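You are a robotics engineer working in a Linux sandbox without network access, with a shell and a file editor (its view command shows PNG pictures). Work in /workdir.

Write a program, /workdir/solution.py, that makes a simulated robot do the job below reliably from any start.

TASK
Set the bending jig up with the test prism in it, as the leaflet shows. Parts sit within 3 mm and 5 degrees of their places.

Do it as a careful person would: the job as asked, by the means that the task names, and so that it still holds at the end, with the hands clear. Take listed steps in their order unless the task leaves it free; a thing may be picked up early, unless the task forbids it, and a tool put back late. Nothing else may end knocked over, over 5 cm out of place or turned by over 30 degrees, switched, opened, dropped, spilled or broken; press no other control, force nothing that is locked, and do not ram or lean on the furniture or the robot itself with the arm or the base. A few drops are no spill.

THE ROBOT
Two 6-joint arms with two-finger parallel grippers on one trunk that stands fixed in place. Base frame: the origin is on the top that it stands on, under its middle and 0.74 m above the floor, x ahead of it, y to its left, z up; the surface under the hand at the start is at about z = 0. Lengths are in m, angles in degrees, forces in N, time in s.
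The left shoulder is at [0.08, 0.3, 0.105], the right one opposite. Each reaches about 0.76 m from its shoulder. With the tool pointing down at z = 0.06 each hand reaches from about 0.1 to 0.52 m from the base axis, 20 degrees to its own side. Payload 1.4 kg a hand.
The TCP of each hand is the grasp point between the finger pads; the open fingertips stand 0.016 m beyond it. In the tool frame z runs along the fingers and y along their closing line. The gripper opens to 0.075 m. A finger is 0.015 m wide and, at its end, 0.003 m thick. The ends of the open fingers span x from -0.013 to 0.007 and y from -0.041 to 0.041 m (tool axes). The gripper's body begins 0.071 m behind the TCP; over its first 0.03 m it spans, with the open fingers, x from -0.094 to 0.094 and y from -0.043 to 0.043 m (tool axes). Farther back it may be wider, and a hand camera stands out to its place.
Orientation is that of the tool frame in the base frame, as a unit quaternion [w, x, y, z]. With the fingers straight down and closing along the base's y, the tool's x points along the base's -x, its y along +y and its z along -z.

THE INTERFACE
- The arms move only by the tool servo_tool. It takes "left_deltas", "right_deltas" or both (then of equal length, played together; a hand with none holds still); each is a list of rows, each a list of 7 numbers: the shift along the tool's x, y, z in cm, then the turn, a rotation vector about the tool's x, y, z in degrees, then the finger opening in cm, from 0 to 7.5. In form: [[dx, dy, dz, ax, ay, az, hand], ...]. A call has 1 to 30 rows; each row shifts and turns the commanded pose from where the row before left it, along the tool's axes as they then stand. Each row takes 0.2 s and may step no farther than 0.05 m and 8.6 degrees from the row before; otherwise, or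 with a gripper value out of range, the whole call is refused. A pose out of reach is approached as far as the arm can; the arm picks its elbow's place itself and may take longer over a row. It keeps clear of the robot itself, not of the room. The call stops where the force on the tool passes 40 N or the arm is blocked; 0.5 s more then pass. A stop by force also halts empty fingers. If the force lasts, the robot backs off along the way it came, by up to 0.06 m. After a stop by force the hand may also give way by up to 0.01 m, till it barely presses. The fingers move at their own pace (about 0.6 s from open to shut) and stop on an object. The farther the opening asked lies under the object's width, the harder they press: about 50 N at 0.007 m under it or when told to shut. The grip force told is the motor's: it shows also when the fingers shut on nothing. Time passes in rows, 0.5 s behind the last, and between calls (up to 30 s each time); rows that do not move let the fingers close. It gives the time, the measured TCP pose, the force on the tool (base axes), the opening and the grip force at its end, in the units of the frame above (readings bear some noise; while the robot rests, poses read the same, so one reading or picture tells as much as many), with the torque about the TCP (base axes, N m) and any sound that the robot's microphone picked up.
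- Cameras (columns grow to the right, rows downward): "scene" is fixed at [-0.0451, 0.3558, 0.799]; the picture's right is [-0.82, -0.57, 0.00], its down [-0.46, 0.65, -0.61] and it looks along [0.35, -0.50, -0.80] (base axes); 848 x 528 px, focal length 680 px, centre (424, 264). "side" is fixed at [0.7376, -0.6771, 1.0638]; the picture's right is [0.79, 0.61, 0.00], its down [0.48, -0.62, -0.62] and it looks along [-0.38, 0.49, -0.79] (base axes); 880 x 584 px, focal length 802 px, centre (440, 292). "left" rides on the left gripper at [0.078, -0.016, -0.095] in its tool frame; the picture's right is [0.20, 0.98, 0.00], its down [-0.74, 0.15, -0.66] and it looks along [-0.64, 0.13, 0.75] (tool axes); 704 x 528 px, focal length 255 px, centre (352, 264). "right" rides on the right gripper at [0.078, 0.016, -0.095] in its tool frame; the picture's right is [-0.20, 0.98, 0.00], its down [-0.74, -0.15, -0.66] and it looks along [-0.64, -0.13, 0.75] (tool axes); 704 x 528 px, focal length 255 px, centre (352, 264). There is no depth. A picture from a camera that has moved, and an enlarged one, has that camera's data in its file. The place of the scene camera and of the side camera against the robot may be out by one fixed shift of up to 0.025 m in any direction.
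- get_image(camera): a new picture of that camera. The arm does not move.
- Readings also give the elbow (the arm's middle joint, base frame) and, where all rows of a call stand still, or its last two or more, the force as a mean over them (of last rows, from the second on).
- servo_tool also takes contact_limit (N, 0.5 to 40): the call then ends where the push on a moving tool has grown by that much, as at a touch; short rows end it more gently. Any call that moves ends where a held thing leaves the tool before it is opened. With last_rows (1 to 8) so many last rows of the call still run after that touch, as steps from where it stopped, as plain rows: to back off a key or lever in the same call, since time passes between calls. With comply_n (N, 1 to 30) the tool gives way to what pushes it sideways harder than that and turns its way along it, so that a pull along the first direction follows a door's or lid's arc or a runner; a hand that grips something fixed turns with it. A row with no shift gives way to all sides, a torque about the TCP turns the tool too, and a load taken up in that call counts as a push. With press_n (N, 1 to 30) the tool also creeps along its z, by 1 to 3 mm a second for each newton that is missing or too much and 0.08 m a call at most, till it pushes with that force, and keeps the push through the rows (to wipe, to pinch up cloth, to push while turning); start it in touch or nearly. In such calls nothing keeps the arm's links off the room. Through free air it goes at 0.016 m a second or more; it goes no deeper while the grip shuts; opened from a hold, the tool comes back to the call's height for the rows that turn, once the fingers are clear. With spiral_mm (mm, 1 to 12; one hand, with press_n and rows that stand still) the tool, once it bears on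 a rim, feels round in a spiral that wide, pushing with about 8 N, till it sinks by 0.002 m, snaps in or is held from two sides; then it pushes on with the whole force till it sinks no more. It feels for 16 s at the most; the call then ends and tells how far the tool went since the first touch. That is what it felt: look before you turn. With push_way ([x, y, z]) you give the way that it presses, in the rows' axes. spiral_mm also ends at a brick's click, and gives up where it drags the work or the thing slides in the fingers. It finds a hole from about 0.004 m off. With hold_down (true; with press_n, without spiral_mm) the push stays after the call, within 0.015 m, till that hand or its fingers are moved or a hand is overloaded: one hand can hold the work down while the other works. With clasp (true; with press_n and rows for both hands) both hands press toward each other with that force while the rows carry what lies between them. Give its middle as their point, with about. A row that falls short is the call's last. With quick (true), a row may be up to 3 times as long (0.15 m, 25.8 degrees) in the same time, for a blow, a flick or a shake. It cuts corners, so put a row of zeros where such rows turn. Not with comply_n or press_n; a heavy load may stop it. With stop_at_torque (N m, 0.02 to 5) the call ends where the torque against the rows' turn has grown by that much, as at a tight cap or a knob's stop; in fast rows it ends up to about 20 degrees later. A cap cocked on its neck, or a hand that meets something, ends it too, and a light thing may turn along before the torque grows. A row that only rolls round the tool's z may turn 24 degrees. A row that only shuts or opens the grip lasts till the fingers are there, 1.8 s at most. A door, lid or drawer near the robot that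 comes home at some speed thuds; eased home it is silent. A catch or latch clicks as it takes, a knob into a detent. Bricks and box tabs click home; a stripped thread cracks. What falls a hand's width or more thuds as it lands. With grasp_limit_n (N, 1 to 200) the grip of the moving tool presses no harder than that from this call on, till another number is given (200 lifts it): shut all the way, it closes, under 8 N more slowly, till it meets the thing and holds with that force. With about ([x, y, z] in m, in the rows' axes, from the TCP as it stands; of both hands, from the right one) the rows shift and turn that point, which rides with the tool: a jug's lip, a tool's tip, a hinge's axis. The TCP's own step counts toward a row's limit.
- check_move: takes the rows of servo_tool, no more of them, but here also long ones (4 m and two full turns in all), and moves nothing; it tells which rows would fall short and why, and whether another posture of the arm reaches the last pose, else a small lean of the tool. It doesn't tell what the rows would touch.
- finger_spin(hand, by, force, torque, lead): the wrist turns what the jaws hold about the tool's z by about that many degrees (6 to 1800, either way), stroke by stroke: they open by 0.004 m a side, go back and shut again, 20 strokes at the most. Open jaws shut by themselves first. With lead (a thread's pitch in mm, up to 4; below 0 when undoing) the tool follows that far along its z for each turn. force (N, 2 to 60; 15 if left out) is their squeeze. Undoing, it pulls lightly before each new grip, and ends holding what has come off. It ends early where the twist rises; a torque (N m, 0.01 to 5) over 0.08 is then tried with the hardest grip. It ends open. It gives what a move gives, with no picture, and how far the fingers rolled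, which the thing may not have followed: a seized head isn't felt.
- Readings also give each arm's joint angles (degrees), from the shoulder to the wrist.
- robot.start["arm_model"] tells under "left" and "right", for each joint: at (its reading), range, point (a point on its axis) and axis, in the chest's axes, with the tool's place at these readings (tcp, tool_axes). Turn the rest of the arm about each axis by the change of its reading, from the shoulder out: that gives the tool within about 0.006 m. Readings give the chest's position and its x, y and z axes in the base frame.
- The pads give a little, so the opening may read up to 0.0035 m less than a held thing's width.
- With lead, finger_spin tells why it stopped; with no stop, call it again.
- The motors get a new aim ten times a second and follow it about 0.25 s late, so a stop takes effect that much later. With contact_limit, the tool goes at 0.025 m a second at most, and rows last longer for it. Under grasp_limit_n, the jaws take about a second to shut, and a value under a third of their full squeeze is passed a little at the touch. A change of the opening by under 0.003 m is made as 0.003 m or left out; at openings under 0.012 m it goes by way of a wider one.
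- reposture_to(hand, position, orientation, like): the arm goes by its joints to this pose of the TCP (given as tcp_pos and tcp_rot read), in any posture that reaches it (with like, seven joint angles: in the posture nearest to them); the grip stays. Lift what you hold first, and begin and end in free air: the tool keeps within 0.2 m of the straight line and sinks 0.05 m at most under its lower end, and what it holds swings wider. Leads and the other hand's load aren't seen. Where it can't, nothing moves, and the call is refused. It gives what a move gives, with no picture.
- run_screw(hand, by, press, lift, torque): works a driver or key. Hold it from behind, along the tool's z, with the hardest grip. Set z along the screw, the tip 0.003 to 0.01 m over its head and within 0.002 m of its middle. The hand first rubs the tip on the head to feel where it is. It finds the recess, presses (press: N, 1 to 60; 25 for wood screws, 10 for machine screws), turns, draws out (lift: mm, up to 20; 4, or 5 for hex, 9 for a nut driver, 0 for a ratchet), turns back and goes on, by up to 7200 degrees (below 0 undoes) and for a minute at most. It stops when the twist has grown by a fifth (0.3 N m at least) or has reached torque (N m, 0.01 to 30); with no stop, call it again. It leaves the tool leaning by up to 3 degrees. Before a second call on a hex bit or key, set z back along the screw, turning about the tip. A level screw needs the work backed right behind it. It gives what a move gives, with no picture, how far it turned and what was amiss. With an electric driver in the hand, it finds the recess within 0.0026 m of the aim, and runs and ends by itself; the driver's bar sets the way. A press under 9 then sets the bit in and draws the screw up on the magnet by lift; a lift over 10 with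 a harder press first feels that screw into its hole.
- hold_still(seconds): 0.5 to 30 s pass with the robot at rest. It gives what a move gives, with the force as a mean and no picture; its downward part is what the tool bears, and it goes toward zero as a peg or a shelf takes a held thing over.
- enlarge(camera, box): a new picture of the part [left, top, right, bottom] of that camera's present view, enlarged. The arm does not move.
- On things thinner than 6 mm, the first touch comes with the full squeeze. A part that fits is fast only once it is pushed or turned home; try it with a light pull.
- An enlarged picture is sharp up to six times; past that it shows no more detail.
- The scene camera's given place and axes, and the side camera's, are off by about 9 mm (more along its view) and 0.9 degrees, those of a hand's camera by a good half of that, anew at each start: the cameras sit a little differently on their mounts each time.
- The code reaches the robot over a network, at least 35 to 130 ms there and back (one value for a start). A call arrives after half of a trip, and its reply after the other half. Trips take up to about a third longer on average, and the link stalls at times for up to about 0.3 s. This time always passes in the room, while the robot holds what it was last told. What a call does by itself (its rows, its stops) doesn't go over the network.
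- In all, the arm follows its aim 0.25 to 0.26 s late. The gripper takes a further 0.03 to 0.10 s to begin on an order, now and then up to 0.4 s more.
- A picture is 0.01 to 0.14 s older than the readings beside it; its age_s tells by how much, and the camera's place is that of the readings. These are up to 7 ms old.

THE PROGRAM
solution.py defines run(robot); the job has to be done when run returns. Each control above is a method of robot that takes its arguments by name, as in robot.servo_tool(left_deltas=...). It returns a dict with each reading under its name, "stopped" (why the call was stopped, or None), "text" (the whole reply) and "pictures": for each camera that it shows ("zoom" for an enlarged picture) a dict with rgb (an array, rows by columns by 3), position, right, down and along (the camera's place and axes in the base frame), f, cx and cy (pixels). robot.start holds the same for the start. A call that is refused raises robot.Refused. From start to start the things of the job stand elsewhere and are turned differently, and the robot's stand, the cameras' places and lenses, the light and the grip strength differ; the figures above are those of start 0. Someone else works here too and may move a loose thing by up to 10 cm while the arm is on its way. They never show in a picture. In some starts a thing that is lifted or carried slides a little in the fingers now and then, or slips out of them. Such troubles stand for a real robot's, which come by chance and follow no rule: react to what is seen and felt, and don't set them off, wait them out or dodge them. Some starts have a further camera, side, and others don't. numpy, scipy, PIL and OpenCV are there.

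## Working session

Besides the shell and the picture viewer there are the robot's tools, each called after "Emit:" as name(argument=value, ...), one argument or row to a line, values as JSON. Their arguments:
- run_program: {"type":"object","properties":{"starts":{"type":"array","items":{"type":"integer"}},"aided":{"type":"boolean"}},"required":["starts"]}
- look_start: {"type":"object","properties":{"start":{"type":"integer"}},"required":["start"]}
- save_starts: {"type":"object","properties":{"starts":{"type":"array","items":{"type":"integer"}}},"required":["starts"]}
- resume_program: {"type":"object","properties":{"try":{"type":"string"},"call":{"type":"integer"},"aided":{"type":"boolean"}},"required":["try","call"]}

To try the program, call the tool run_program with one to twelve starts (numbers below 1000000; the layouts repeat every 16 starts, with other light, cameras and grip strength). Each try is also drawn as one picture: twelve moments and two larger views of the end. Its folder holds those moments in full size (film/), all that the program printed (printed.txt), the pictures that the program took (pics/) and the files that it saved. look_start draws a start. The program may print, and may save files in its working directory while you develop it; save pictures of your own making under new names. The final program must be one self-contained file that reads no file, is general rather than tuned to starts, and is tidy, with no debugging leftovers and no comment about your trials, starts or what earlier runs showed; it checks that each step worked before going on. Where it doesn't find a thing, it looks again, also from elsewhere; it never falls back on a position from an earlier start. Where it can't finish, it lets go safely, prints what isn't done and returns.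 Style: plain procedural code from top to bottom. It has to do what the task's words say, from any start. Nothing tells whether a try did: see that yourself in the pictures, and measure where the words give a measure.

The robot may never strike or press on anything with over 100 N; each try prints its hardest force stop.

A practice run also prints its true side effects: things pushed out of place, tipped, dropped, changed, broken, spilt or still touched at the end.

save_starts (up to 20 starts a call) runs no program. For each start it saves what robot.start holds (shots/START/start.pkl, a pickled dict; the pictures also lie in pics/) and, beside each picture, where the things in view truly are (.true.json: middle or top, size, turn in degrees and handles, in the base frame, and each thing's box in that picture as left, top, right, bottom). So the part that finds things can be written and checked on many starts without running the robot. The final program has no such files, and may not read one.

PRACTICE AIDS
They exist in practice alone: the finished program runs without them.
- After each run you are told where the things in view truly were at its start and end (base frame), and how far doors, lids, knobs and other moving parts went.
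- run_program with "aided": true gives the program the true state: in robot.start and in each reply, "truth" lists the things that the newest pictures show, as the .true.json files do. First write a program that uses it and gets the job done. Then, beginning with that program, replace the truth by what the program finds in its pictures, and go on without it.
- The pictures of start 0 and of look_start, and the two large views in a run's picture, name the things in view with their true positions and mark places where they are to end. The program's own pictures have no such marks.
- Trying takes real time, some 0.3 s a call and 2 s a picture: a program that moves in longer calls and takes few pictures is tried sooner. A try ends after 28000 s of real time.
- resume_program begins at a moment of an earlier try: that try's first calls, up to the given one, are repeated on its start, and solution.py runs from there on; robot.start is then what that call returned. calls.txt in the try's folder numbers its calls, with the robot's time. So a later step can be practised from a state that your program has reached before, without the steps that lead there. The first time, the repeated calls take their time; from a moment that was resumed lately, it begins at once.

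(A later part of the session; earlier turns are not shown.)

```bash
cd /workdir; cat src/3_fit.py; cat src/5_arm.py
```

```text
# ---------------------------------------------------------------- fitting models to pictures
# Poses in this section are in the camera's frame; screens are (model, pose) pairs that may hide things.

HUE_GAIN = 2.5
table_tones = {}


def pixels(picture, points):
    depth = np.maximum(points[..., 2], 1e-4)
    return np.stack([picture["cx"] + picture["f"] * points[..., 0] / depth,
                     picture["cy"] + picture["f"] * points[..., 1] / depth], -1)


def tones(picture, blur):
    """The blurred picture on a log scale, with its hues stressed against its lightness."""
    if blur not in picture:
        image = cv2.GaussianBlur(np.log(picture["rgb"].astype(np.float32) + 25), (0, 0), blur)
        picture[blur] = HUE_GAIN * image - (HUE_GAIN - 1) * image.mean(2, keepdims=True)
    return picture[blur]


def sampled(picture, blur, spots):
    at = (spots - 0.5).astype(np.float32)
    return cv2.remap(tones(picture, blur), at[..., 0], at[..., 1], cv2.INTER_LINEAR, borderMode=cv2.BORDER_REPLICATE)


def outline(model, eye):
    """Points and tangents of the fixed edges, and of the round parts' contours as seen from the eye."""
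    pieces = [(model["points"], model["tangents"])]
    for foot, (r0, z0), (r1, z1) in model["flanks"]:
        e = eye - foot
        cosine = (r0 + (r1 - r0) / (z1 - z0) * (e[2] - z0)) / max(np.hypot(e[0], e[1]), 1e-9)
        if abs(cosine) < 1:
            for s in (1, -1):
                spoke = about(2, np.arctan2(e[1], e[0]) + s * np.arccos(cosine))[:, 0]
                pieces.append(along(foot + r0 * spoke + z0 * UP, foot + r1 * spoke + z1 * UP, model["step"]))
    return np.vstack([p for p, _ in pieces]), np.vstack([t for _, t in pieces])


def hidden(model, eye, points, grow):
    """Which points lie behind or inside the model's solids, grown by so much."""
    covered = np.zeros(len(points), bool)
    rays = points - eye
    lengths = (rays * rays).sum(1)
    for solid in model["solids"]:
        towards = solid["middle"] - eye
        reach = rays @ towards
        share = np.clip(reach / lengths, 0, 1)
        near = ~covered & (towards @ towards - share * (2 * reach - share * lengths) < (solid["radius"] + abs(grow)) ** 2)
        if near.any():
            normals, offsets = solid["planes"][:, :3], solid["planes"][:, 3] - grow
            a, b = normals @ eye + offsets, points[near] @ normals.T + offsets
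            cut = a / np.where(np.abs(a - b) < 1e-12, 1e-12, a - b)
            enter = np.where(a > 0, np.where(b > 0, 2, cut), 0).max(1)
            covered[near] = enter < np.where((a <= 0) & (b > 0), cut, 1).min(1)
    return covered


def in_view(picture, points, screens):
    """Which points the picture shows."""
    spots = pixels(picture, points)
    rows, columns = picture["rgb"].shape[:2]
    shown = (points[:, 2] > 0.03) & (spots > 3).all(1) & (spots < [columns - 3, rows - 3]).all(1)
    for model, pose in screens:
        back = inverse(pose)
        shown[shown] = ~hidden(model, back[:3, 3], moved(back, points[shown]), 0.4 * MM)
    return shown


def own_edges(picture, model, pose, most=None):
    """The edge points that the model doesn't hide itself, and the edge's normal in the picture at each."""
    eye = inverse(pose)[:3, 3]
    points, tangents = outline(model, eye)
    if most and len(points) > most:
        some = np.linspace(0, len(points) - 1, most).astype(int)
        points, tangents = points[some], tangents[some]
    shown = ~hidden(model, eye, points, -0.2 * MM)
    points, tangents = points[shown], tangents[shown]
    seen = moved(pose, points)
    runs = (pixels(picture, moved(pose, points + 1e-4 * tangents)) - pixels(picture, seen)) / 1e-4
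    lengths = np.linalg.norm(runs, axis=1)
    keep = (seen[:, 2] > 0.01) & (lengths * seen[:, 2] > 0.2 * picture["f"])
    return points[keep], runs[keep, ::-1] * [-1, 1] / lengths[keep, None]


def visible_edges(picture, model, pose, screens):
    """The edges of a model and of its riders that the picture shows, and their share of all."""
    bodies = [(body, pose @ local) for body, local in [(model, np.eye(4)), *model["riders"]]]
    pieces = []
    for k, (body, place) in enumerate(bodies):
        points, normals = own_edges(picture, body, place)
        seen = moved(place, points)
        pieces.append((seen, normals, in_view(picture, seen, screens + bodies[:k] + bodies[k + 1:])))
    seen, normals, shown = map(np.concatenate, zip(*pieces))
    return moved(inverse(pose), seen[shown]), normals[shown], shown.sum() / max(len(shown), 1)


def edges_across(picture, spots, normals, reach):
    """Offsets and strengths (0 to 1) of the strongest steps in colour along each normal."""
    blur = 0.8 if reach <= 8 else 1.3 if reach <= 20 else 2.2
    step = 0.7 * blur
    offsets = np.arange(-int(reach / step) - 3, int(reach / step) + 4) * step
    profile = 0
    for side in (-2 * blur, 0, 2 * blur):
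        at = (spots + side * normals[:, ::-1] * [1, -1])[:, None] + normals[:, None] * offsets[None, :, None]
        profile = profile + sampled(picture, blur, at) / 3
    slope = np.linalg.norm(profile[:, 2:] - profile[:, :-2], axis=2)
    a, b, c = slope[:, :-2], slope[:, 1:-1], slope[:, 2:]
    peaks = np.where((b > a) & (b >= c), b, 0)
    places = offsets[2:-2] + 0.5 * step * (a - c) / np.minimum(a - 2 * b + c, -1e-6)
    best = np.argsort(-peaks, axis=1)[:, :4]
    peaks = np.take_along_axis(peaks, best, 1)
    return np.where(peaks > 0, np.take_along_axis(places, best, 1), 0), peaks ** 2 / (peaks ** 2 + 0.06 ** 2)


def fit(picture, model, expected, doubt, screens, start, spreads):
    """Moves the model from a start pose till its edges lie on those of the picture.

    `doubt` is the covariance of the expected pose, as a twist about the model's middle; `spreads` are
    the search widths in mm. Gives the pose and its covariance, the count and the share of the edge
    points that are in view, and as a score the share of these that was found.
    """
    pivot, pose, stiffness = model["middle"], start, np.linalg.inv(doubt)
    for spread in spreads:
        points, normals, share = visible_edges(picture, model, pose, screens)
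        if len(points) < 12:
            return {"pose": start, "doubt": doubt, "count": 0, "share": 0.0, "score": 0.0}
        spots = pixels(picture, moved(pose, points))
        scale = MM * picture["f"] / np.median(moved(pose, points)[:, 2])
        width = max(spread * scale, 0.7)
        offsets, strengths = edges_across(picture, spots, normals, 2.5 * width + 1)
        for narrowing in (1, 1, 1, 0.7, 0.7):
            seen = moved(pose, points)
            misses = offsets - ((pixels(picture, seen) - spots) * normals).sum(1)[:, None]
            likely = strengths * np.exp(-0.5 * (misses / (narrowing * width)) ** 2)
            weights = likely.sum(1) / (likely.sum(1) + 0.25) * np.sqrt(likely.max(1)) / (8 * width ** 2)
            across = np.column_stack([normals, -(normals * seen[:, :2]).sum(1) / seen[:, 2]])
            across = across * picture["f"] / seen[:, 2:] @ pose[:3, :3]
            rows = np.hstack([across, np.cross(points - pivot, across)])
            firmness = stiffness + (rows.T * weights) @ rows
            pull = (rows.T * weights) @ ((likely * misses).sum(1) / (likely.sum(1) + 1e-9))
            pose = twisted(pose, np.linalg.solve(firmness, pull - stiffness @ twist(expected, pose, pivot)), pivot)
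    found = (strengths * np.exp(-0.5 * (misses / max(0.5 * scale, 1.0)) ** 2)).max(1)
    return {"pose": pose, "doubt": np.linalg.inv(firmness), "count": len(points), "share": share, "score": found.mean()}


def worth(result):
    """A fit's score, marked down where little of the model is in view."""
    return result["score"] * min(1, 0.5 + result["share"])


# ---------------------------------------------------------------- searching pictures

EDGE_WAYS = 8


def level_grid(picture, camera, screens, level):
    """For every eighth pixel: where its ray comes down to a level, and whether no screen is in between."""
    rows, columns = picture["rgb"].shape[:2]
    u, v = np.meshgrid(np.arange(4, columns, 8), np.arange(4, rows, 8))
    rays = np.stack([(u - picture["cx"]) / picture["f"], (v - picture["cy"]) / picture["f"], 1 + 0 * u], -1)
    ends = (rays * ((camera[2, 3] - level) / np.maximum(-rays @ camera[2, :3], 0.05))[..., None]).reshape(-1, 3)
    return moved(camera, ends).reshape(rays.shape), in_view(picture, ends, screens).reshape(u.shape)


def colour_maps(picture, camera, screens):
    """How well each pixel matches each of COLOURS."""
    if "colours" not in picture:
        places, shown = level_grid(picture, camera, screens, 0)
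        shown &= (np.abs(places[..., 0] - 0.35) < 0.35) & (np.abs(places[..., 1]) < 0.55)
        samples = tones(picture, 0.8)[4::8, 4::8]
        if shown.mean() > 0.15 or picture["camera"] not in table_tones:
            samples = samples[shown] if shown.any() else samples.reshape(-1, 3)
            table_tones[picture["camera"]] = np.median(samples[samples.sum(1) >= np.percentile(samples.sum(1), 55)], 0)
        tint = tones(picture, 0.8) - table_tones[picture["camera"]]
        light, blue = tint.mean(2), (tint[..., 2] - tint[..., 0]) / HUE_GAIN
        picture["colours"] = np.array([np.exp(-0.5 * (((light - l) / dl) ** 2 + ((blue - b) / db) ** 2))
                                       for l, dl, b, db in COLOURS.values()])
    return picture["colours"]


def colour_match(picture, camera, model, pose, screens):
    """How well the picture's colours agree with the model's spots."""
    seen = moved(pose, model["spots"])
    shown = in_view(picture, seen, screens)
    columns, rows = pixels(picture, seen[shown]).astype(int).T
    return (colour_maps(picture, camera, screens)[model["colours"][shown], rows, columns].sum() + 0.4) / (shown.sum() + 1)


def gloss_match(picture, model, pose, screens):
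    """How much a rod's place looks like one (0 to 1): shaded across, even along, and ending at its ends."""
    eye, (radius, _, half) = inverse(pose)[:3, 3], model["high"]
    spokes = np.array([about(2, np.arctan2(eye[1], eye[0]) + angle * DEG)[:, 0] for angle in range(-54, 55, 18)])
    face = 2 * radius * abs(eye[2]) / np.hypot(eye[0], eye[1])
    below, above = [s * (half + 2 * MM + face * (s * eye[2] > half)) for s in (-1, 1)]
    heights = np.array([below, *np.linspace(-0.85, 0.85, 14) * half, above])
    seen = moved(pose, radius * spokes + heights[:, None, None] * UP)
    shown = in_view(picture, seen[1:-1].reshape(-1, 3), screens).reshape(14, -1).mean(1) > 0.7
    if shown.sum() < 6 or not shown[[0, -1]].any():
        return 0.0
    rows = sampled(picture, 0.8, pixels(picture, seen))
    body, ends = rows[1:-1][shown], (rows[[0, -1]] - rows[[1, -2]])[shown[[0, -1]]]
    contrast = min(body.mean(0).std(0).mean(), *np.sqrt((ends ** 2).mean((1, 2))))
    return contrast / (contrast + body.std(0).mean() + 0.03)


def answer_maps(picture, camera, screens, level, shrink):
    """Shrunken maps, side by side, of the edges in each direction and of each colour."""
    def small(image):
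        return cv2.resize(image, None, fx=1 / shrink, fy=1 / shrink, interpolation=cv2.INTER_AREA)

    image = small(tones(picture, 0.8))
    gx, gy = cv2.Sobel(image, -1, 1, 0) / 4, cv2.Sobel(image, -1, 0, 1) / 4
    power = (gx * gx + gy * gy).sum(2)
    way = np.arctan2(2 * (gx * gy).sum(2), (gx * gx - gy * gy).sum(2)) / 2
    edges = np.array([power / (power + 0.15 ** 2) * np.cos(way - k * np.pi / EDGE_WAYS) ** 6 for k in range(EDGE_WAYS)])
    edges = np.array([cv2.GaussianBlur(cv2.dilate(e, np.ones((3, 3))), (0, 0), 0.9) for e in edges.astype(np.float32)])
    edges = 1.5 * (edges - 0.6 * edges.mean(0))
    maps = np.concatenate([edges, [small(c) for c in colour_maps(picture, camera, screens)]])
    shown = cv2.resize(level_grid(picture, camera, screens, level + MM)[1].astype(np.float32), image.shape[1::-1])
    return np.hstack(maps * shown + 0.2 * (1 - shown)), image.shape[1]


def search(picture, camera, screens, model, rests, centre, reach, step):
    """The most promising poses, in the world, of a model that is shifted about from any of the rests.

    The rests are poses at the origin; the model is tried every `step` within `reach` (x, y) of `centre`,
    which lies on the surface that bears it.
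    """
    back, maps, found = inverse(camera), {}, []
    size = min(0.45 * np.linalg.norm(camera[:3, 3] - centre), 60 * step)
    counts = np.ceil(2 * np.array(reach) / size).astype(int)
    halves = np.array(reach) / counts
    shifts = np.array(list(product(*[np.linspace(-h, h, int(2 * h / step) + 2) for h in halves], [0])))
    offsets = (shifts @ back[:3, :3].T).astype(np.float32)
    for i, j in product(*map(range, counts)):
        tile = centre + np.append(halves * (2 * np.array([i, j]) + 1) - reach, 0)
        if not in_view(picture, moved(back, tile + shifts[::7]), []).any():
            continue
        shrink = 1.4 ** max(0, round(np.log(0.45 * step * picture["f"] / max(moved(back, tile)[2], 0.08)) / np.log(1.4)))
        if shrink not in maps:
            maps[shrink] = answer_maps(picture, camera, screens, centre[2], shrink)
        answers, width = maps[shrink]
        for rest in rests:
            pose = back @ frame(tile) @ rest
            points, normals = own_edges(picture, model, pose, 220)
            if len(points) < 12:
                continue
            ways = np.round(np.arctan2(normals[:, 1], normals[:, 0]) / np.pi * EDGE_WAYS) % EDGE_WAYS
            channels = np.concatenate([ways, EDGE_WAYS + model["colours"]]).astype(np.float32)
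            seen = moved(pose, np.vstack([points, model["spots"]])).astype(np.float32)
            zoom = np.float32(picture["f"] / shrink) / np.maximum(seen[:, 2:] + offsets[:, 2], 0.02)
            u = np.clip((seen[:, :1] + offsets[:, 0]) * zoom + np.float32(picture["cx"] / shrink - 0.5), 0, width - 1)
            v = (seen[:, 1:2] + offsets[:, 1]) * zoom + np.float32(picture["cy"] / shrink - 0.5)
            values = cv2.remap(answers, u + channels[:, None] * width, v, cv2.INTER_NEAREST, borderMode=cv2.BORDER_REPLICATE)
            scores = values[:len(points)].mean(0) * (0.25 + values[len(points):].mean(0))
            found.append((scores.max(), frame(tile + shifts[scores.argmax()]) @ rest))
    best = []
    for _, pose in sorted(found, key=lambda entry: -entry[0]):
        if len(best) < 4 and all(gap(pose, other)[0] > 3 * step or gap(pose, other)[1] > 20 * DEG for other in best):
            best.append(pose)
    return best


# ---------------------------------------------------------------- moving the arms
# A link trails its command by the joint's friction and the gear's play, and sags by an amount that is
# learnt on the way. Moves end with the same run-up of all joints, so that they stick alike each time.

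FRICTION = np.array([0.38, 0.63, 0.47, 0.38, 0.47, 0.44]) * DEG
RUN_UP = np.array([1.2, 1.8, 1.8, -1.6, 1.5, 1.3]) * DEG
GEAR_PLAY = np.array([0.13, 0.03, 0.02, 0.03, 0.07, 0.09]) * DEG
JOINT_SIGNS = {"left": np.array([-1, 1, 1, 1, -1, -1]), "right": np.ones(6)}
WIDE_OPEN = 75


def take_readings(reply):
    for hand, arm in arms.items():
        angles = (np.array(reply[hand + "_joint angles"])[[0, 1, 3, 4, 5, 6]] - [0, 0, 0, 0, 90, 0]) * DEG
        told = frame(R=Rotation.from_quat(np.roll(reply[hand + "_tcp_rot"], -1)).as_matrix())
        pose = blend(told, tool_pose(hand, angles * JOINT_SIGNS[hand]), 0.5)
        motors = joints_for(hand, frame(reply[hand + "_tcp_pos"], pose[:3, :3]))
        change = motors - arm.get("motors", motors)
        joints = np.clip(arm.get("joints", motors), motors - GEAR_PLAY, motors + GEAR_PLAY)
        fade(SLOTS[hand][6:12], ARM_DOUBT[6:12], np.exp(-np.abs(change).max() / (25 * DEG)))
        arm.update(motors=motors, joints=joints, width=reply[hand + "_gripper_width"] / MM)


def forget_command(hand):
    arms[hand].update(command=arms[hand]["motors"], aim=arms[hand]["joints"], way=np.zeros(6), sag=np.zeros(6))


def follow(hand, path):
    """Leads the arm's links through these joint angles, one row each."""
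    arm = arms[hand]
    aim, way, command = arm["aim"], arm["way"], arm["command"]
    needed = np.abs(np.array(path) - aim).max(0) > 0.3 * DEG
    rows = []
    for joints in path:
        moving = needed & (((joints - aim) * way > 0) | (np.abs(joints - aim) > 0.15 * DEG))
        way, aim = np.where(moving, np.sign(joints - aim), way), np.where(moving, joints, aim)
        before = tool_pose(hand, command)
        command = np.where(moving, np.clip(aim + arm["sag"] + way * FRICTION, LOWEST - DEG, HIGHEST + DEG), command)
        step = inverse(before) @ tool_pose(hand, command)
        rows.append([*(step[:3, 3] * 100), *(turn_vector(step[:3, :3]) / DEG), arm["opening"] / 10])
    for first in range(0, len(rows), 30):
        try:
            reply = rig["robot"].servo_tool(**{hand + "_deltas": np.array(rows[first:first + 30]).tolist()})
            take_readings(reply)
            trouble = reply["stopped"]
            if "out of reach" in reply["text"]:
                arm["adrift"] = True
                trouble = trouble or needed.any() and "its way is out of reach"
        except rig["robot"].Refused as refusal:
            trouble = str(refusal)
        if trouble:
            forget_command(hand)
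            raise Mishap(f"the {hand} arm was stopped: {trouble}")
    arm.update(command=command, aim=aim, way=way)


def learn_sag(hand, gain=0.8):
    """To be called after a move through free air; a command that the robot has cut short is taken up anew."""
    arm = arms[hand]
    if arm.pop("adrift", False):
        forget_command(hand)
    elif np.abs(arm["aim"] - arm["joints"]).max() > 9 * DEG:
        forget_command(hand)
        raise Mishap(f"the {hand} arm did not get to its place")
    arm["sag"] = arm["sag"] + gain * (arm["aim"] - arm["joints"])


def eased(count):
    shares = np.linspace(0, 1, count + 1)[1:]
    return shares ** 2 * (3 - 2 * shares)


def paced(hand, joints_at, step):
    """Rows along a way, given as joint angles for shares from 0 to 1, that start and end gently."""
    poses = [tool_pose(hand, joints_at(share)) for share in np.linspace(0, 1, 13)]
    pace = 12 * np.max([gap(A, B) for A, B in zip(poses, poses[1:])], 0) / [step, 160 * DEG * step]
    return [joints_at(share) for share in eased(int(1.5 * pace.max()) + 2)]


def swing_through(hand, corners, gain=0.8):
    """Turns the joints from one set of angles to the next, and runs up to the last."""
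    start = corners[-1] - RUN_UP
    corners = [arms[hand]["aim"], *corners[:-1], start]
    path = [joints for a, b in zip(corners, corners[1:]) if np.abs(a - b).max() > 0.1 * DEG
            for joints in paced(hand, lambda share: a + share * (b - a), 36 * MM)]
    follow(hand, path + [start + share * RUN_UP for share in (0, *eased(5))])
    arms[hand]["joints"] = arms[hand]["motors"] - np.sign(RUN_UP) * GEAR_PLAY
    learn_sag(hand, gain)


def line_up(hand, goal, points, tolerance):
    """Brings the tool to a pose close by, till some points in its frame stand right as seen from above."""
    joints = joints_to(hand, goal)
    if joint_room(joints) < 0:
        raise Mishap(f"the {hand} arm can't reach that far")
    for gain in (0.7, 0.5, 0.5, 0.4, 0.4):
        miss = moved(true_tool(hand), points) - moved(goal, points)
        if np.linalg.norm(miss[:, :2], axis=1).max() < tolerance and -3.5 * MM < miss[:, 2].mean() < 7 * MM:
            return
        swing_through(hand, [joints], gain)


def shift_height(hand, change, step=12 * MM):
    """Moves the tool straight up or down, by at most `step` in a row."""
    start = true_tool(hand, arms[hand]["aim"])
    path = paced(hand, lambda share: joints_to(hand, raised(start, share * change)), step)
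    follow(hand, [np.clip(joints, LOWEST, HIGHEST) for joints in path])


def held_up(hand):
    """How far the tool stays above its aim."""
    return true_tool(hand)[2, 3] - true_tool(hand, arms[hand]["aim"])[2, 3]


def set_fingers(hand, opening):
    arms[hand]["opening"] = opening
    follow(hand, [arms[hand]["aim"]] * 3)
```

```bash
cd /workdir; cat dev/hooks.py dev/res.sh dev/g.sh dev/util.py dev/ed.py dev/show.py; ls runs/021_start112/pics | tail -3; ls -la --time-style=full-iso runs/021_start11[2346]/log.txt; grep -n "roller 1" runs/021_start116/printed.txt | head -20; nproc; free -g
```

```text
# ======== development hooks
import time as _time, pickle as _pickle, traceback as _tb
np.set_printoptions(precision=2, suppress=True, linewidth=200)
_D = {"n": 0, "calls": 0, "t": 0, "pics": [], "t0": _time.time()}
_LOG = open("log.txt", "w") if __name__ != "__main__" else None
def _log(*a): print(f"[{_D['calls']} {_D['t']:.0f}s]", *a, flush=True, file=_LOG)
def _wrap(name, after=None, before=None):
    f = globals()[name]
    def g(*a, **k):
        if before: before(*a, **k)
        r = f(*a, **k)
        if after: after(r, *a, **k)
        return r
    globals()[name] = g
class _Robot:
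    def __init__(s, r): s.r = r; s.start = r.start; s.Refused = r.Refused
    def __getattr__(s, n):
        def f(**k):
            _D["calls"] += 1
            r = getattr(s.r, n)(**k); _D["t"] = r.get("t", _D["t"]); _D["reply"] = r
            if r.get("truth"): _D["truth"] = r["truth"]
            if r.get("stopped"): _log("STOPPED", r["stopped"])
            for l in r["text"].splitlines():
                if "sound" in l.lower() or "heard" in l.lower() or "short" in l.lower(): _log("TEXT", l[:200])
            return r
        return f
def _pic(p, *a, **k):
    _D["n"] += 1; p["n"] = _D["n"]; p["marks"] = []; _D["pics"].append(p)
    p["state"] = dict(call=_D["calls"], things={n: dict(t) for n, t in things.items()}, belief={k: v.copy() for k, v in belief.items()}, arms={h: dict(a) for h, a in arms.items()}, truth=_D.get("truth"))
    for q in _D["pics"][:-6]:
        if q["camera"] in HANDS:
            for key in (0.8, 1.3, 2.2, "colours"): q.pop(key, None)
_wrap("shoot", _pic)
def _kind(model): return next((k for k, m in MODELS.items() if m["points"] is model["points"]), "fingers")
def _bf(r, picture, model, expected, doubt, screens, starts, *a):
    c = twist(expected, r["pose"], model["middle"])
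    _log(f"  fit #{picture.get('n')} {picture['camera']} f{picture['f']:.0f} {_kind(model)} s={r['score']:.2f} sh={r['share']:.2f} chi={c @ np.linalg.solve(doubt, c):.0f}", (c[:3] / MM).round(1), (c[3:] / DEG).round(1))
    if "marks" in picture: picture["marks"].append((_kind(model), r["score"], pixels(picture, moved(r["pose"], visible_edges(picture, model, r["pose"], screens)[0]))))
_wrap("best_fit", _bf)
_wrap("candidates", lambda r, name, picture, *a: _log(f"  cand #{picture.get('n')} {picture['camera']} {name}", [(round(float(e["merit"]), 2), (e["pose"][:3, 3] / MM).round().astype(int).tolist()) for e in r[:3]]))
def _bh(r, name, holds, take=None, put=None, margins=None):
    import sys
    if "plan_take" in (sys._getframe(2).f_code.co_name, sys._getframe(3).f_code.co_name) or sys._getframe(3).f_code.co_name == "put":
        _log("PLAN", name, r and (r["hand"], round(float(r["cost"]), 2), *[(joints_to(r["hand"], r[k] @ r["grasp"]) / DEG).round().astype(int).tolist() for k in ("take", "put") if k in r], (inverse(r["grasp"])[:3, 3] / MM).round().tolist(), r["opening"]))
_wrap("best_hold", _bh)
_wrap("plan_lay_aside", lambda r, hand, name, *a: _log("ASIDE", name, (r[:3, 3] / MM).round()))
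def _gl(tag):
    def f(r, hand, *a):
        T = true_tool(hand); goal = true_tool(hand, arms[hand]["aim"]); rep = _D["reply"]
        _log(f"  {tag} {hand[0]} z={goal[2,3]/MM:.0f} err", ((T[:3, 3] - goal[:3, 3]) / MM).round(1), f"{gap(T, goal)[1]/DEG:.1f}", "F", np.round(rep[hand + "_contact_force"]), f"w={arms[hand]['width']:.1f}", "sag", (arms[hand]["sag"] / DEG).round(1))
    return f
_wrap("shift_height", _gl("shift"))
_wrap("swing_through", _gl("swing"))
_wrap("lose", lambda r, name: _log("LOST", name, (last_places[name][-1] / MM).round()))
def _found(r, name):
    T = pose_of(name); _log("FOUND", name, things[name]["on"], (T[:3, 3] / MM).round(), "z", T[:3, 2].round(2), "#", _D["n"])
_wrap("find", _found)
_wrap("survey", lambda r: (_log("SURVEY", {n: (pose_of(n)[:2, 3] / MM).round().astype(int).tolist() for n in things if things[n]["on"] == "table"}), _log("ARMS", *[f"{(belief['mean'][SLOTS[h]][:6]/DEG).round(1)} {(belief['mean'][SLOTS[h]][12:15]/MM).round()}" for h in HANDS])))
def _la(r, hand, name):
    if things[name]["on"] == support_of(name):
        L = things[name]["local"]; S = min(SEATS[kind(name)], key=lambda S: gap(S, L)[0]); k = PARTS[kind(name)]["axis"]
        if name == "pad": _log("CHECK xh", ((things["crosshead"]["local"] @ L)[:3, 3] / MM - [0, 0, 111]).round(1), (things["crosshead"]["local"][:3, 3] / MM - [0, 0, 80]).round(1))
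        _log("CHECK", name, ((L[:3, 3] - S[:3, 3]) / MM).round(1), f"{np.arccos(min(1, abs(L[:3, k] @ S[:3, k]))) / DEG:.1f}")
_wrap("look_at", _la)
_wrap("set_fingers", lambda r, hand, o: _log("  fingers", hand, o, arms[hand]["width"], _D["reply"][hand + "_finger_force"]))
def _seat(r, hand, name, on, seat):
    D = r @ inverse(seat); _log("  SEAT", name, ((r[:3, 3] - seat[:3, 3]) / MM).round(1), (turn_vector(D[:3, :3]) / DEG).round(1))
_wrap("look_at_seat", _seat)
_Mishap_init = Mishap.__init__
Mishap.__init__ = lambda s, m: (_log("MISHAP", m), Exception.__init__(s, m))[1]
_run = run
def run(robot):
    try:
        _run(_Robot(robot))
    except Exception:
        print(_tb.format_exc())
    _log("END real", round(_time.time() - _D["t0"]), "cpu", round(_time.process_time()))
    out = []
    for p in _D["pics"]:
        q = {k: v for k, v in p.items() if k in ("f", "cx", "cy", "camera", "given", "joints", "n", "marks", "state")}
        q["rgb"] = cv2.imencode(".jpg", p["rgb"], [cv2.IMWRITE_JPEG_QUALITY, 97, cv2.IMWRITE_JPEG_SAMPLING_FACTOR, cv2.IMWRITE_JPEG_SAMPLING_FACTOR_444])[1]; out.append(q)
    _pickle.dump((out, None), open("data.pkl", "wb"))
#!/bin/sh
# dev/res.sh RUN PIC : builds a resuming solution and prints the call number
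cd /workdir; ./build.sh; echo "_FROM = ('$1', $2)" >> solution.py; cat dev/resume.py >> solution.py
python3 -c "
import pickle
P,_=pickle.load(open('runs/$1/data.pkl','rb')); c=[p for p in P if p['n']==$2][0]['state']['call']; print('call',c)
print([l for l in open('runs/$1/calls.txt').read().splitlines() if l.split()[0].strip(':.')==str(c)][0][:150])"
#!/bin/sh
# dev/g.sh RUN [from-call to-call] : events only, or everything within calls
f=$(ls -d /workdir/runs/$1* | sort|head -1)/log.txt
if [ -z "$2" ]; then grep -E "STOP|ARMS|INJ|TRUE|SURVEY|MISH|TEXT|LOST|FOUND|ASIDE|CHECK|Trace|Error|END|jig is" $f | cut -c1-150
else awk -v a=$2 -v b=$3 '{n=substr($1,2)+0} n>=a && n<=b' $f | sed 's/ sag .*//' | cut -c1-${W:-150}; fi
import pickle,cv2,numpy as np,glob,os
for _f in sorted(glob.glob('/workdir/src/*.py')): exec(compile(open(_f).read(),_f,'exec'))
np.set_printoptions(precision=2,suppress=True,linewidth=170)
def load(run):
    d=sorted(glob.glob(f'/workdir/runs/{run}*'))[0]
    P,L=pickle.load(open(d+'/data.pkl','rb'))
    for p in P: p['rgb']=cv2.imdecode(p['rgb'],1)
    return P,L
def mont(ims,out='/tmp/a.png',cols=2,scale=1.0):
    ims=[cv2.resize(i,None,fx=scale,fy=scale,interpolation=cv2.INTER_AREA if scale<1 else cv2.INTER_CUBIC) for i in ims]
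    W=max(i.shape[1] for i in ims);H=max(i.shape[0] for i in ims)
    m=np.zeros((H*((len(ims)+cols-1)//cols),W*cols,3),np.uint8)
    for k,i in enumerate(ims):
        if i.ndim==2: i=np.dstack([i]*3)
        m[(k//cols)*H:(k//cols)*H+i.shape[0],(k%cols)*W:(k%cols)*W+i.shape[1]]=i
    cv2.imwrite(out,m[...,::-1])
def draw(p,m,T,screens=(),im=None,col=(255,0,0)):
    im=p['rgb'].copy() if im is None else im
    for a in pixels(p,moved(T,visible_edges(p,m,T,screens)[0])): cv2.circle(im,(int((a[0]-.5)*16),int((a[1]-.5)*16)),10,col,-1,cv2.LINE_AA,4)
    return im
def rpose(r,h):
    q=r[h+'_tcp_rot']
    return frame(r[h+'_tcp_pos'],Rotation.from_quat([q[1],q[2],q[3],q[0]]).as_matrix())
def cpose(p):
    u,_,v=np.linalg.svd(np.stack([p['right'],p['down'],p['along']],1))
    return frame(p['position'],u@v)
def jread(r,h):
    a=np.array(r[h+'_joint angles'])[[0,1,3,4,5,6]]; a[4]-=90
    return a*DEG*([-1,1,1,1,-1,-1] if h=='left' else 1)
import json
KIND={'bending jig base':'base','jig parts board':'board','test prism':'prism','crosshead':'crosshead','pressure pad':'pad','leaflet':'leaflet','support roller':'roller','guide column':'column'}
def true_pose(t):
    k=KIND[t['name']]; c=t['centre']
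    if k=='roller': return frame(c)@spun(2,t['yaw'])@spun(0,90)
    return frame([c[0],c[1],c[2] if k in('prism','column') else t['foot_top_z'][0]])@spun(2,t['yaw']+(90 if k=='crosshead' else 0))
def truths(s):
    T={}
    for f in sorted(glob.glob(f'/workdir/shots/{s}/pics/*.true.json')):
        for t in json.load(open(f))['things']: T[KIND[t['name']]]=true_pose(t)
    return T
def shot(s): return pickle.load(open(f'/workdir/shots/{s}/start.pkl','rb'))
def restore(p):
    st=p['state']; things.clear(); things.update({n:dict(t) for n,t in st['things'].items()}); belief.update({k:v.copy() for k,v in st['belief'].items()}); arms.update({h:dict(a) for h,a in st['arms'].items()})
    if p['camera'] in HANDS: p['fingers']=finger_model(round(arms[p['camera']]['width']))
    else: p['arms']=[b for h in HANDS for b in((links_model(h),np.eye(4)),(hand_model(75),true_tool(h)))]
    return p
def pic(P,n): return restore([p for p in P if p['n']==n][0])
def sub(f,a,b,n=1):
    f='/workdir/src/'+f if not f.startswith('/') else f
    s=open(f).read(); assert s.count(a)>=1,(f,a); assert n==0 or s.count(a)==n,(f,a,s.count(a)); open(f,'w').write(s.replace(a,b))
def between(f,a,b,new):
    f='/workdir/src/'+f
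    s=open(f).read(); i=s.index(a); j=s.index(b,i+1) if b else len(s); open(f,'w').write(s[:i]+new+s[j:])
import sys
exec(open('/workdir/dev/util.py').read())
P,_=load(sys.argv[1]); ims=[]
sc=float(os.environ.get('S',0.6))
for n in sys.argv[2:]:
    p=[p for p in P if p['n']==int(n)][0]; im=p['rgb'].copy(); last={}
    for k,s,pts in p['marks']: last[k]=(s,pts)
    for (k,(s,pts)),col in zip(last.items(),[(255,0,0),(0,255,0),(255,255,0),(0,255,255)]*3):
        if not os.environ.get('RAW'):
            for a in pts: cv2.circle(im,(int((a[0]-.5)*16),int((a[1]-.5)*16)),14,col,-1,cv2.LINE_AA,4)
    cv2.putText(im,f"{n} "+' '.join(f'{k} {s:.2f}' for k,(s,_) in last.items()),(5,25),0,.8,(255,0,255),2); ims.append(im)
mont(ims,'/tmp/a.png',min(len(ims),3 if sc<.8 else 2),sc)
191_zoom.png
194_zoom.json
194_zoom.png
-rw-r--r-- 1 agent agent 29816 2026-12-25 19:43:04.241927221 +0000 runs/021_start112/log.txt
-rw-r--r-- 1 agent agent 35285 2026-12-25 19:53:51.129958147 +0000 runs/021_start113/log.txt
-rw-r--r-- 1 agent agent 27561 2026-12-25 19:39:30.553917006 +0000 runs/021_start114/log.txt
-rw-r--r-- 1 agent agent 56253 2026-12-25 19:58:50.537972460 +0000 runs/021_start116/log.txt
1:Trying again, as the roller 1 can't be made out in the fingers.
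2:Trying again, as the roller 1 can't be made out in the fingers.
3:Trying again, as the roller 1 can't be made out in the fingers.
4:Trying again, as the roller 1 has slid in the fingers.
5:Trying again, as the roller 1 can't be made out in the fingers.
6:Trying again, as the roller 1 can't be made out in the fingers.
2
               total        used        free      shared  buff/cache   available
Mem:               3           0           3           0           0           3
Swap:              0           0           0
```

```bash
cd /workdir; dev/g.sh 021_start116 | head -60; grep -n "END" runs/021_*/log.txt
```

```text
[30 90s] SURVEY {'leaflet': [731, -4], 'base': [490, 103], 'prism': [334, 125], 'board': [340, -283], 'crosshead': [311, -50], 'pad': [300, 280]}
[30 90s] ARMS [-0.4  0.4  0.7  4.   0.5  0.7] [19.  4.  2.] [-0.2 -0.3  0.1  0.1 -1.4 -2. ] [ 1. -3. -3.]
[59 146s] MISHAP the roller 1 can't be made out in the fingers
[73 169s] MISHAP the roller 1 can't be made out in the fingers
[92 202s] MISHAP the roller 1 can't be made out in the fingers
[95 211s] MISHAP the roller 1 has slid in the fingers
[108 236s] MISHAP the roller 1 can't be made out in the fingers
[118 252s] MISHAP the roller 1 can't be made out in the fingers
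[119 257s] ASIDE roller 1 [485. -45.  11.]
[162 375s] CHECK roller 1 [-0.3  0.5  0.2] 0.6
[175 421s] TEXT right hand out of reach, approached as far as the arm can: row 1 (row 1: the arm can't take that pose from this posture; short by 0.00
[175 421s] MISHAP the right arm was stopped: its way is out of reach
[188 443s] CHECK roller 2 [ 0.2 -0.2 -0.1] 0.3
[217 524s] CHECK prism [ 0.1  1.2 -0.5] 0.6
[239 575s] CHECK column 1 [0.  0.5 0.4] 0.2
[264 636s] CHECK column 2 [ 0.3 -0.4  0.1] 0.6
[294 718s] CHECK crosshead [0.  0.4 0.1] 0.4
[315 764s] CHECK xh [-0.6  1.5  0.9] [-1.1 -0.3  1.2]
[315 764s] CHECK pad [ 1.3 -0.4 -0.3] 1.0
[317 776s] END real 1629 cpu 173
runs/021_start113/log.txt:392:[200 484s] END real 1364 cpu 133
runs/021_start115/log.txt:460:[250 584s] END real 1435 cpu 138
runs/021_start116/log.txt:615:[317 776s] END real 1629 cpu 173
runs/021_start117/log.txt:400:[197 462s] END real 1348 cpu 135
runs/021_start118/log.txt:394:[193 473s] END real 1344 cpu 132
runs/021_start119/log.txt:385:[193 468s] END real 1314 cpu 125
runs/021_start120/log.txt:482:[260 635s] END real 1451 cpu 139
runs/021_start121/log.txt:399:[203 472s] END real 1349 cpu 131
runs/021_start122/log.txt:395:[194 480s] END real 1332 cpu 124
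runs/021_start123/log.txt:386:[190 483s] END real 1341 cpu 122
```

```bash
cd /workdir; W=170 dev/g.sh 021_start116 44 60; echo; W=220 dev/g.sh 021_start116 162 178; grep -n "out of reach" runs/021_start116/log.txt | cut -c1-400;  grep -E "^ *175" runs/021_start116/calls.txt | cut -c1-300
```

```text
[44 124s]   swing r z=65 err [-1.8  0.9 -0.5] 0.2 F [ -9. -12.  -3.] w=8.5
[45 126s]   swing r z=65 err [2.2 0.7 1.8] 0.2 F [-3. -3. -0.] w=8.5
[46 128s]   swing r z=65 err [0.4 0.8 1.7] 0.4 F [2. 1. 1.] w=8.5
[47 130s]   swing r z=65 err [-1.5 -0.7 -0.7] 0.3 F [-7. -9. -2.] w=8.5
[48 133s]   swing r z=65 err [-0.7 -0.8  0.6] 0.2 F [-3. -6. -0.] w=8.5
[49 133s]   fit #20 right f375 base s=0.78 sh=0.65 chi=1 [ 0.2 -0.3  0. ] [ 0.1  0.1 -0.1]
[49 133s]   fit #20 right f375 base s=0.78 sh=0.65 chi=0 [ 0.2 -0.3  0. ] [ 0.1  0.1 -0.1]
[49 133s]   fit #20 right f375 roller s=0.88 sh=0.75 chi=0 [-0.1  0.1 -0.6] [0.1 0.1 0. ]
[49 133s]   fit #20 right f375 roller s=0.88 sh=0.75 chi=0 [-0.1  0.1 -0.9] [0.1 0.1 0. ]
[49 133s]   SEAT roller 1 [ 0.7 -1.  23.8] [-0.1 -0.1  0.1]
[50 136s]   swing r z=65 err [ 0.4  0.9 -0.5] 0.1 F [1. 1. 1.] w=8.5
[51 138s]   swing r z=65 err [-0.4 -0.1  3. ] 0.3 F [1. 1. 1.] w=8.5
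[52 138s]   fit #21 right f376 base s=0.77 sh=0.65 chi=0 [-0.3 -0.   0.3] [ 0.1  0.1 -0. ]
[52 138s]   fit #21 right f376 base s=0.77 sh=0.65 chi=0 [-0.3 -0.   0.3] [ 0.1  0.1 -0. ]
[52 138s]   fit #21 right f376 roller s=0.88 sh=0.77 chi=0 [-0.1  0.  -0.2] [0. 0. 0.]
[52 138s]   fit #21 right f376 roller s=0.88 sh=0.77 chi=0 [-0.1  0.  -0.3] [0. 0. 0.]
[52 138s]   SEAT roller 1 [ 0.3 -0.6 25.8] [ 0.2  0.1 -0.1]
[53 141s]   shift r z=58 err [-1.   0.3  2. ] 0.1 F [1. 1. 2.] w=8.5
[54 142s]   shift r z=51 err [-1.3  0.8  1.6] 0.1 F [1. 1. 2.] w=8.5
[55 143s]   shift r z=45 err [-1.6  0.3  2.3] 0.3 F [-0. -1.  2.] w=8.5
[56 145s]   shift r z=40 err [-1.4  0.3  3.6] 0.4 F [ 0. -0.  2.] w=8.5
[57 146s]   shift r z=37 err [-1.  -0.2  3.8] 0.5 F [-1. -1.  4.] w=8.5
[58 146s]   fit #22 right f350 base s=0.75 sh=0.67 chi=2 [ 0.6  0.5 -0.8] [ 0.1  0.2 -0.2]
[58 146s]   fit #22 right f350 base s=0.75 sh=0.67 chi=0 [ 0.5  0.5 -0.8] [ 0.1  0.2 -0.2]
[58 146s]   fit #22 right f350 roller s=0.00 sh=0.00 chi=0 [0. 0. 0.] [0. 0. 0.]
[58 146s]   fit #22 right f350 roller s=0.75 sh=0.10 chi=1 [-3.3 -0.   0.7] [ 0.  -8.2  0. ]
[58 146s]   fit #22 right f350 roller s=0.75 sh=0.10 chi=1 [-3.3 -0.   0.7] [ 0.  -8.2  0. ]
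[59 146s]   fit #23 right f255 roller s=0.00 sh=0.00 chi=0 [0. 0. 0.] [0. 0. 0.]
[59 146s]   fit #23 right f255 roller s=0.34 sh=0.28 chi=1 [-7.5 -0.  -2.7] [ 0.   6.2 -0. ]
[59 146s]   fit #23 right f255 roller s=0.34 sh=0.28 chi=1 [-7.5 -0.  -2.7] [ 0.   6.2 -0. ]
[59 146s] MISHAP the roller 1 can't be made out in the fingers
[60 149s]   shift r z=79 err [0.6 1.7 1.4] 0.7 F [-4. -4. -2.] w=8.5
[60 149s] PLAN roller 1 None
[60 149s] PLAN roller 1 ('right', 1.1, [43, 42, 73, 30, 22, 44], [4.0, 0.0, 6.0], 0)

[162 375s]   fit #51 left f405 base s=0.76 sh=0.68 chi=0 [ 0.3 -0.1  0.4] [-0.1 -0.1 -0.1]
[162 375s]   fit #51 left f405 base s=0.76 sh=0.68 chi=0 [ 0.3 -0.1  0.4] [-0.1 -0.1 -0.1]
[162 375s]   fit #51 left f405 roller s=0.84 sh=0.62 chi=0 [-0.3  0.3  0.5] [ 0.  -0.6  0. ]
[162 375s] CHECK roller 1 [-0.3  0.5  0.2] 0.6
[162 375s] PLAN roller 2 ('right', 2.02, [-14, -6, 135, 24, -10, -19], [44, 57, 39, 61, 22, 44], [-1.0, 0.0, 10.0], 24)
[164 390s]   swing l z=240 err [ 1.1 -0.6  1.3] 0.7 F [ 1. -1.  2.] w=21.4
[166 401s]   swing r z=65 err [-2.8  1.2 -0.1] 0.4 F [ 0. -2.  2.] w=22.3
[167 401s]   fit #52 right f373 board s=0.79 sh=0.62 chi=1 [-0.2  0.4 -0.2] [ 0.2 -0.   0.1]
[167 401s]   fit #52 right f373 board s=0.79 sh=0.62 chi=0 [-0.2  0.5 -0.3] [ 0.3 -0.1  0.1]
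[167 401s]   fit #52 right f373 roller s=0.84 sh=1.00 chi=0 [0.2 0.5 0.4] [-0.2 -0.2  0. ]
[168 404s]   swing r z=55 err [ 0.7 -0.2  1.5] 0.3 F [ 0. -1.  2.] w=22.3
[169 406s]   shift r z=29 err [-0.6  0.4  0.2] 0.4 F [-1. -1.  2.] w=22.3
[170 406s]   fit #53 right f322 board s=0.77 sh=0.62 chi=0 [-0.2  0.   0.1] [ 0.1 -0.1 -0. ]
[170 406s]   fit #53 right f322 board s=0.77 sh=0.62 chi=0 [-0.2  0.   0.1] [ 0.1 -0.1 -0.1]
[170 406s]   fit #53 right f322 roller s=0.75 sh=1.00 chi=0 [-0.1 -0.   0.2] [-0.2 -0.1 -0. ]
[171 408s]   fingers right 0 8.5 57.3
[172 411s]   shift r z=61 err [ 0.   0.6 -3.1] 0.5 F [ 0. -1. -4.] w=8.5
[173 411s]   fit #54 right f852 roller s=0.87 sh=0.65 chi=0 [-0.7  0.  -0.2] [-0.1 -0.2 -0. ]
[173 411s]   fit #54 right f852 roller s=0.87 sh=0.65 chi=0 [-0.7  0.  -0.4] [-0.1 -0.2  0. ]
[173 411s] PLAN roller 2 ('right', 1.69, [44, 58, 39, 62, 22, 44], [-2.0, 0.0, 9.0], 0)
[175 421s] TEXT right hand out of reach, approached as far as the arm can: row 1 (row 1: the arm can't take that pose from this posture; short by 0.007 m and 1.0 degrees)
[175 421s] MISHAP the right arm was stopped: its way is out of reach
[175 421s] PLAN roller 2 ('right', 2.09, [44, 58, 39, 62, 22, 44], [-2.0, 0.0, 9.0], 0)
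[176 425s]   swing r z=68 err [0. 0. 0.] 0.0 F [-7. -7. -3.] w=8.5
[177 425s]   fit #55 right f421 base s=0.80 sh=0.63 chi=1 [ 0.1 -0.3  1.6] [0.1 0.  0.1]
[177 425s]   fit #55 right f421 base s=0.80 sh=0.63 chi=0 [ 0.1 -0.3  1.6] [0.1 0.  0.1]
[177 425s]   fit #55 right f421 roller s=0.86 sh=0.65 chi=0 [-0.1  0.1 -0.2] [-0.1  0.   0. ]
[177 425s]   fit #55 right f421 roller s=0.86 sh=0.65 chi=0 [-0.1  0.1 -0.3] [-0.1  0.   0. ]
[177 425s]   SEAT roller 2 [ 1.7 -1.3 24. ] [-1.2 -0.2  0.6]
[178 429s]   swing r z=65 err [-0.2  2.  -1.1] 0.5 F [-7. -9. -4.] w=8.5
360:[175 421s] TEXT right hand out of reach, approached as far as the arm can: row 1 (row 1: the arm can't take that pose from this posture; short by 0.007 m and 1.0 degrees)
361:[175 421s] MISHAP the right arm was stopped: its way is out of reach
175 420.7 s servo_tool
```

```bash
cd /workdir; cat runs/021_*/log.txt runs/019_*/log.txt | grep -E "fit #" | awk '{k=$7; split($8,a,"="); split($9,b,"="); if (b[2]<0.45) print k, int(b[2]*10)/10, (a[2]>0.5?"ok":"bad")}' | sort | uniq -c; W=170 dev/g.sh 021_start116 184 188
```

```text
     20 base 0 ok
     81 base 0.1 ok
    166 base 0.2 ok
      1 base 0.3 bad
    251 base 0.3 ok
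      1 base 0.4 bad
    186 base 0.4 ok
      2 board 0.1 ok
     14 board 0.2 ok
     53 board 0.3 ok
      2 board 0.4 bad
     20 board 0.4 ok
      4 column 0.3 ok
      4 column 0.4 ok
      3 crosshead 0.4 ok
      2 leaflet 0.2 ok
      1 leaflet 0.3 bad
     62 leaflet 0.3 ok
      3 leaflet 0.4 bad
     32 leaflet 0.4 ok
      2 pad 0 bad
      2 pad 0.1 ok
      2 pad 0.2 bad
      2 pad 0.2 ok
      2 pad 0.3 ok
      6 prism 0.3 ok
      6 roller 0 bad
      4 roller 0 ok
     65 roller 0.1 ok
      2 roller 0.2 bad
     57 roller 0.2 ok
     10 roller 0.3 ok
      2 roller 0.4 bad
      7 roller 0.4 ok
[184 439s]   shift r z=36 err [-1.5  0.4  6.7] 0.9 F [7. 7. 5.] w=8.5
[185 439s]   fit #57 right f402 base s=0.74 sh=0.61 chi=0 [ 0.1 -0.2  0.1] [ 0. -0. -0.]
[185 439s]   fit #57 right f402 base s=0.75 sh=0.61 chi=0 [ 0.1 -0.2  0.1] [ 0. -0. -0.]
[185 439s]   fit #57 right f402 roller s=0.98 sh=0.12 chi=0 [-0.5 -0.2 -0.8] [ 0.2  0.3 -0. ]
[185 439s]   fit #57 right f402 roller s=0.99 sh=0.12 chi=0 [-1.1 -0.1 -2.7] [ 0.1  0.7 -0. ]
[185 439s]   SEAT roller 2 [-0.1 -2.7  1.1] [ 0.7 -0.1 -0.3]
[186 442s]   fingers right 22 21.4 0.0
[187 443s]   shift r z=61 err [0.4 2.2 3.8] 1.2 F [-9. -9. -3.] w=21.4
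[188 443s]   fit #58 right f349 base s=0.74 sh=0.71 chi=0 [ 0.1 -0.1  0.1] [ 0.  -0.1  0. ]
[188 443s]   fit #58 right f349 base s=0.74 sh=0.71 chi=0 [ 0.1 -0.1  0.1] [ 0.  -0.1 -0. ]
[188 443s]   fit #58 right f349 roller s=0.90 sh=0.40 chi=0 [ 0.1 -0.2 -0.2] [ 0.3 -0.  -0. ]
[188 443s] CHECK roller 2 [ 0.2 -0.2 -0.1] 0.3
[188 443s] PLAN prism ('left', 0.53, [-44, 19, 106, 53, -4, 59], [-18, 38, 67, 68, 5, -108], [-1.0, 0.0, 7.0], 64)
```

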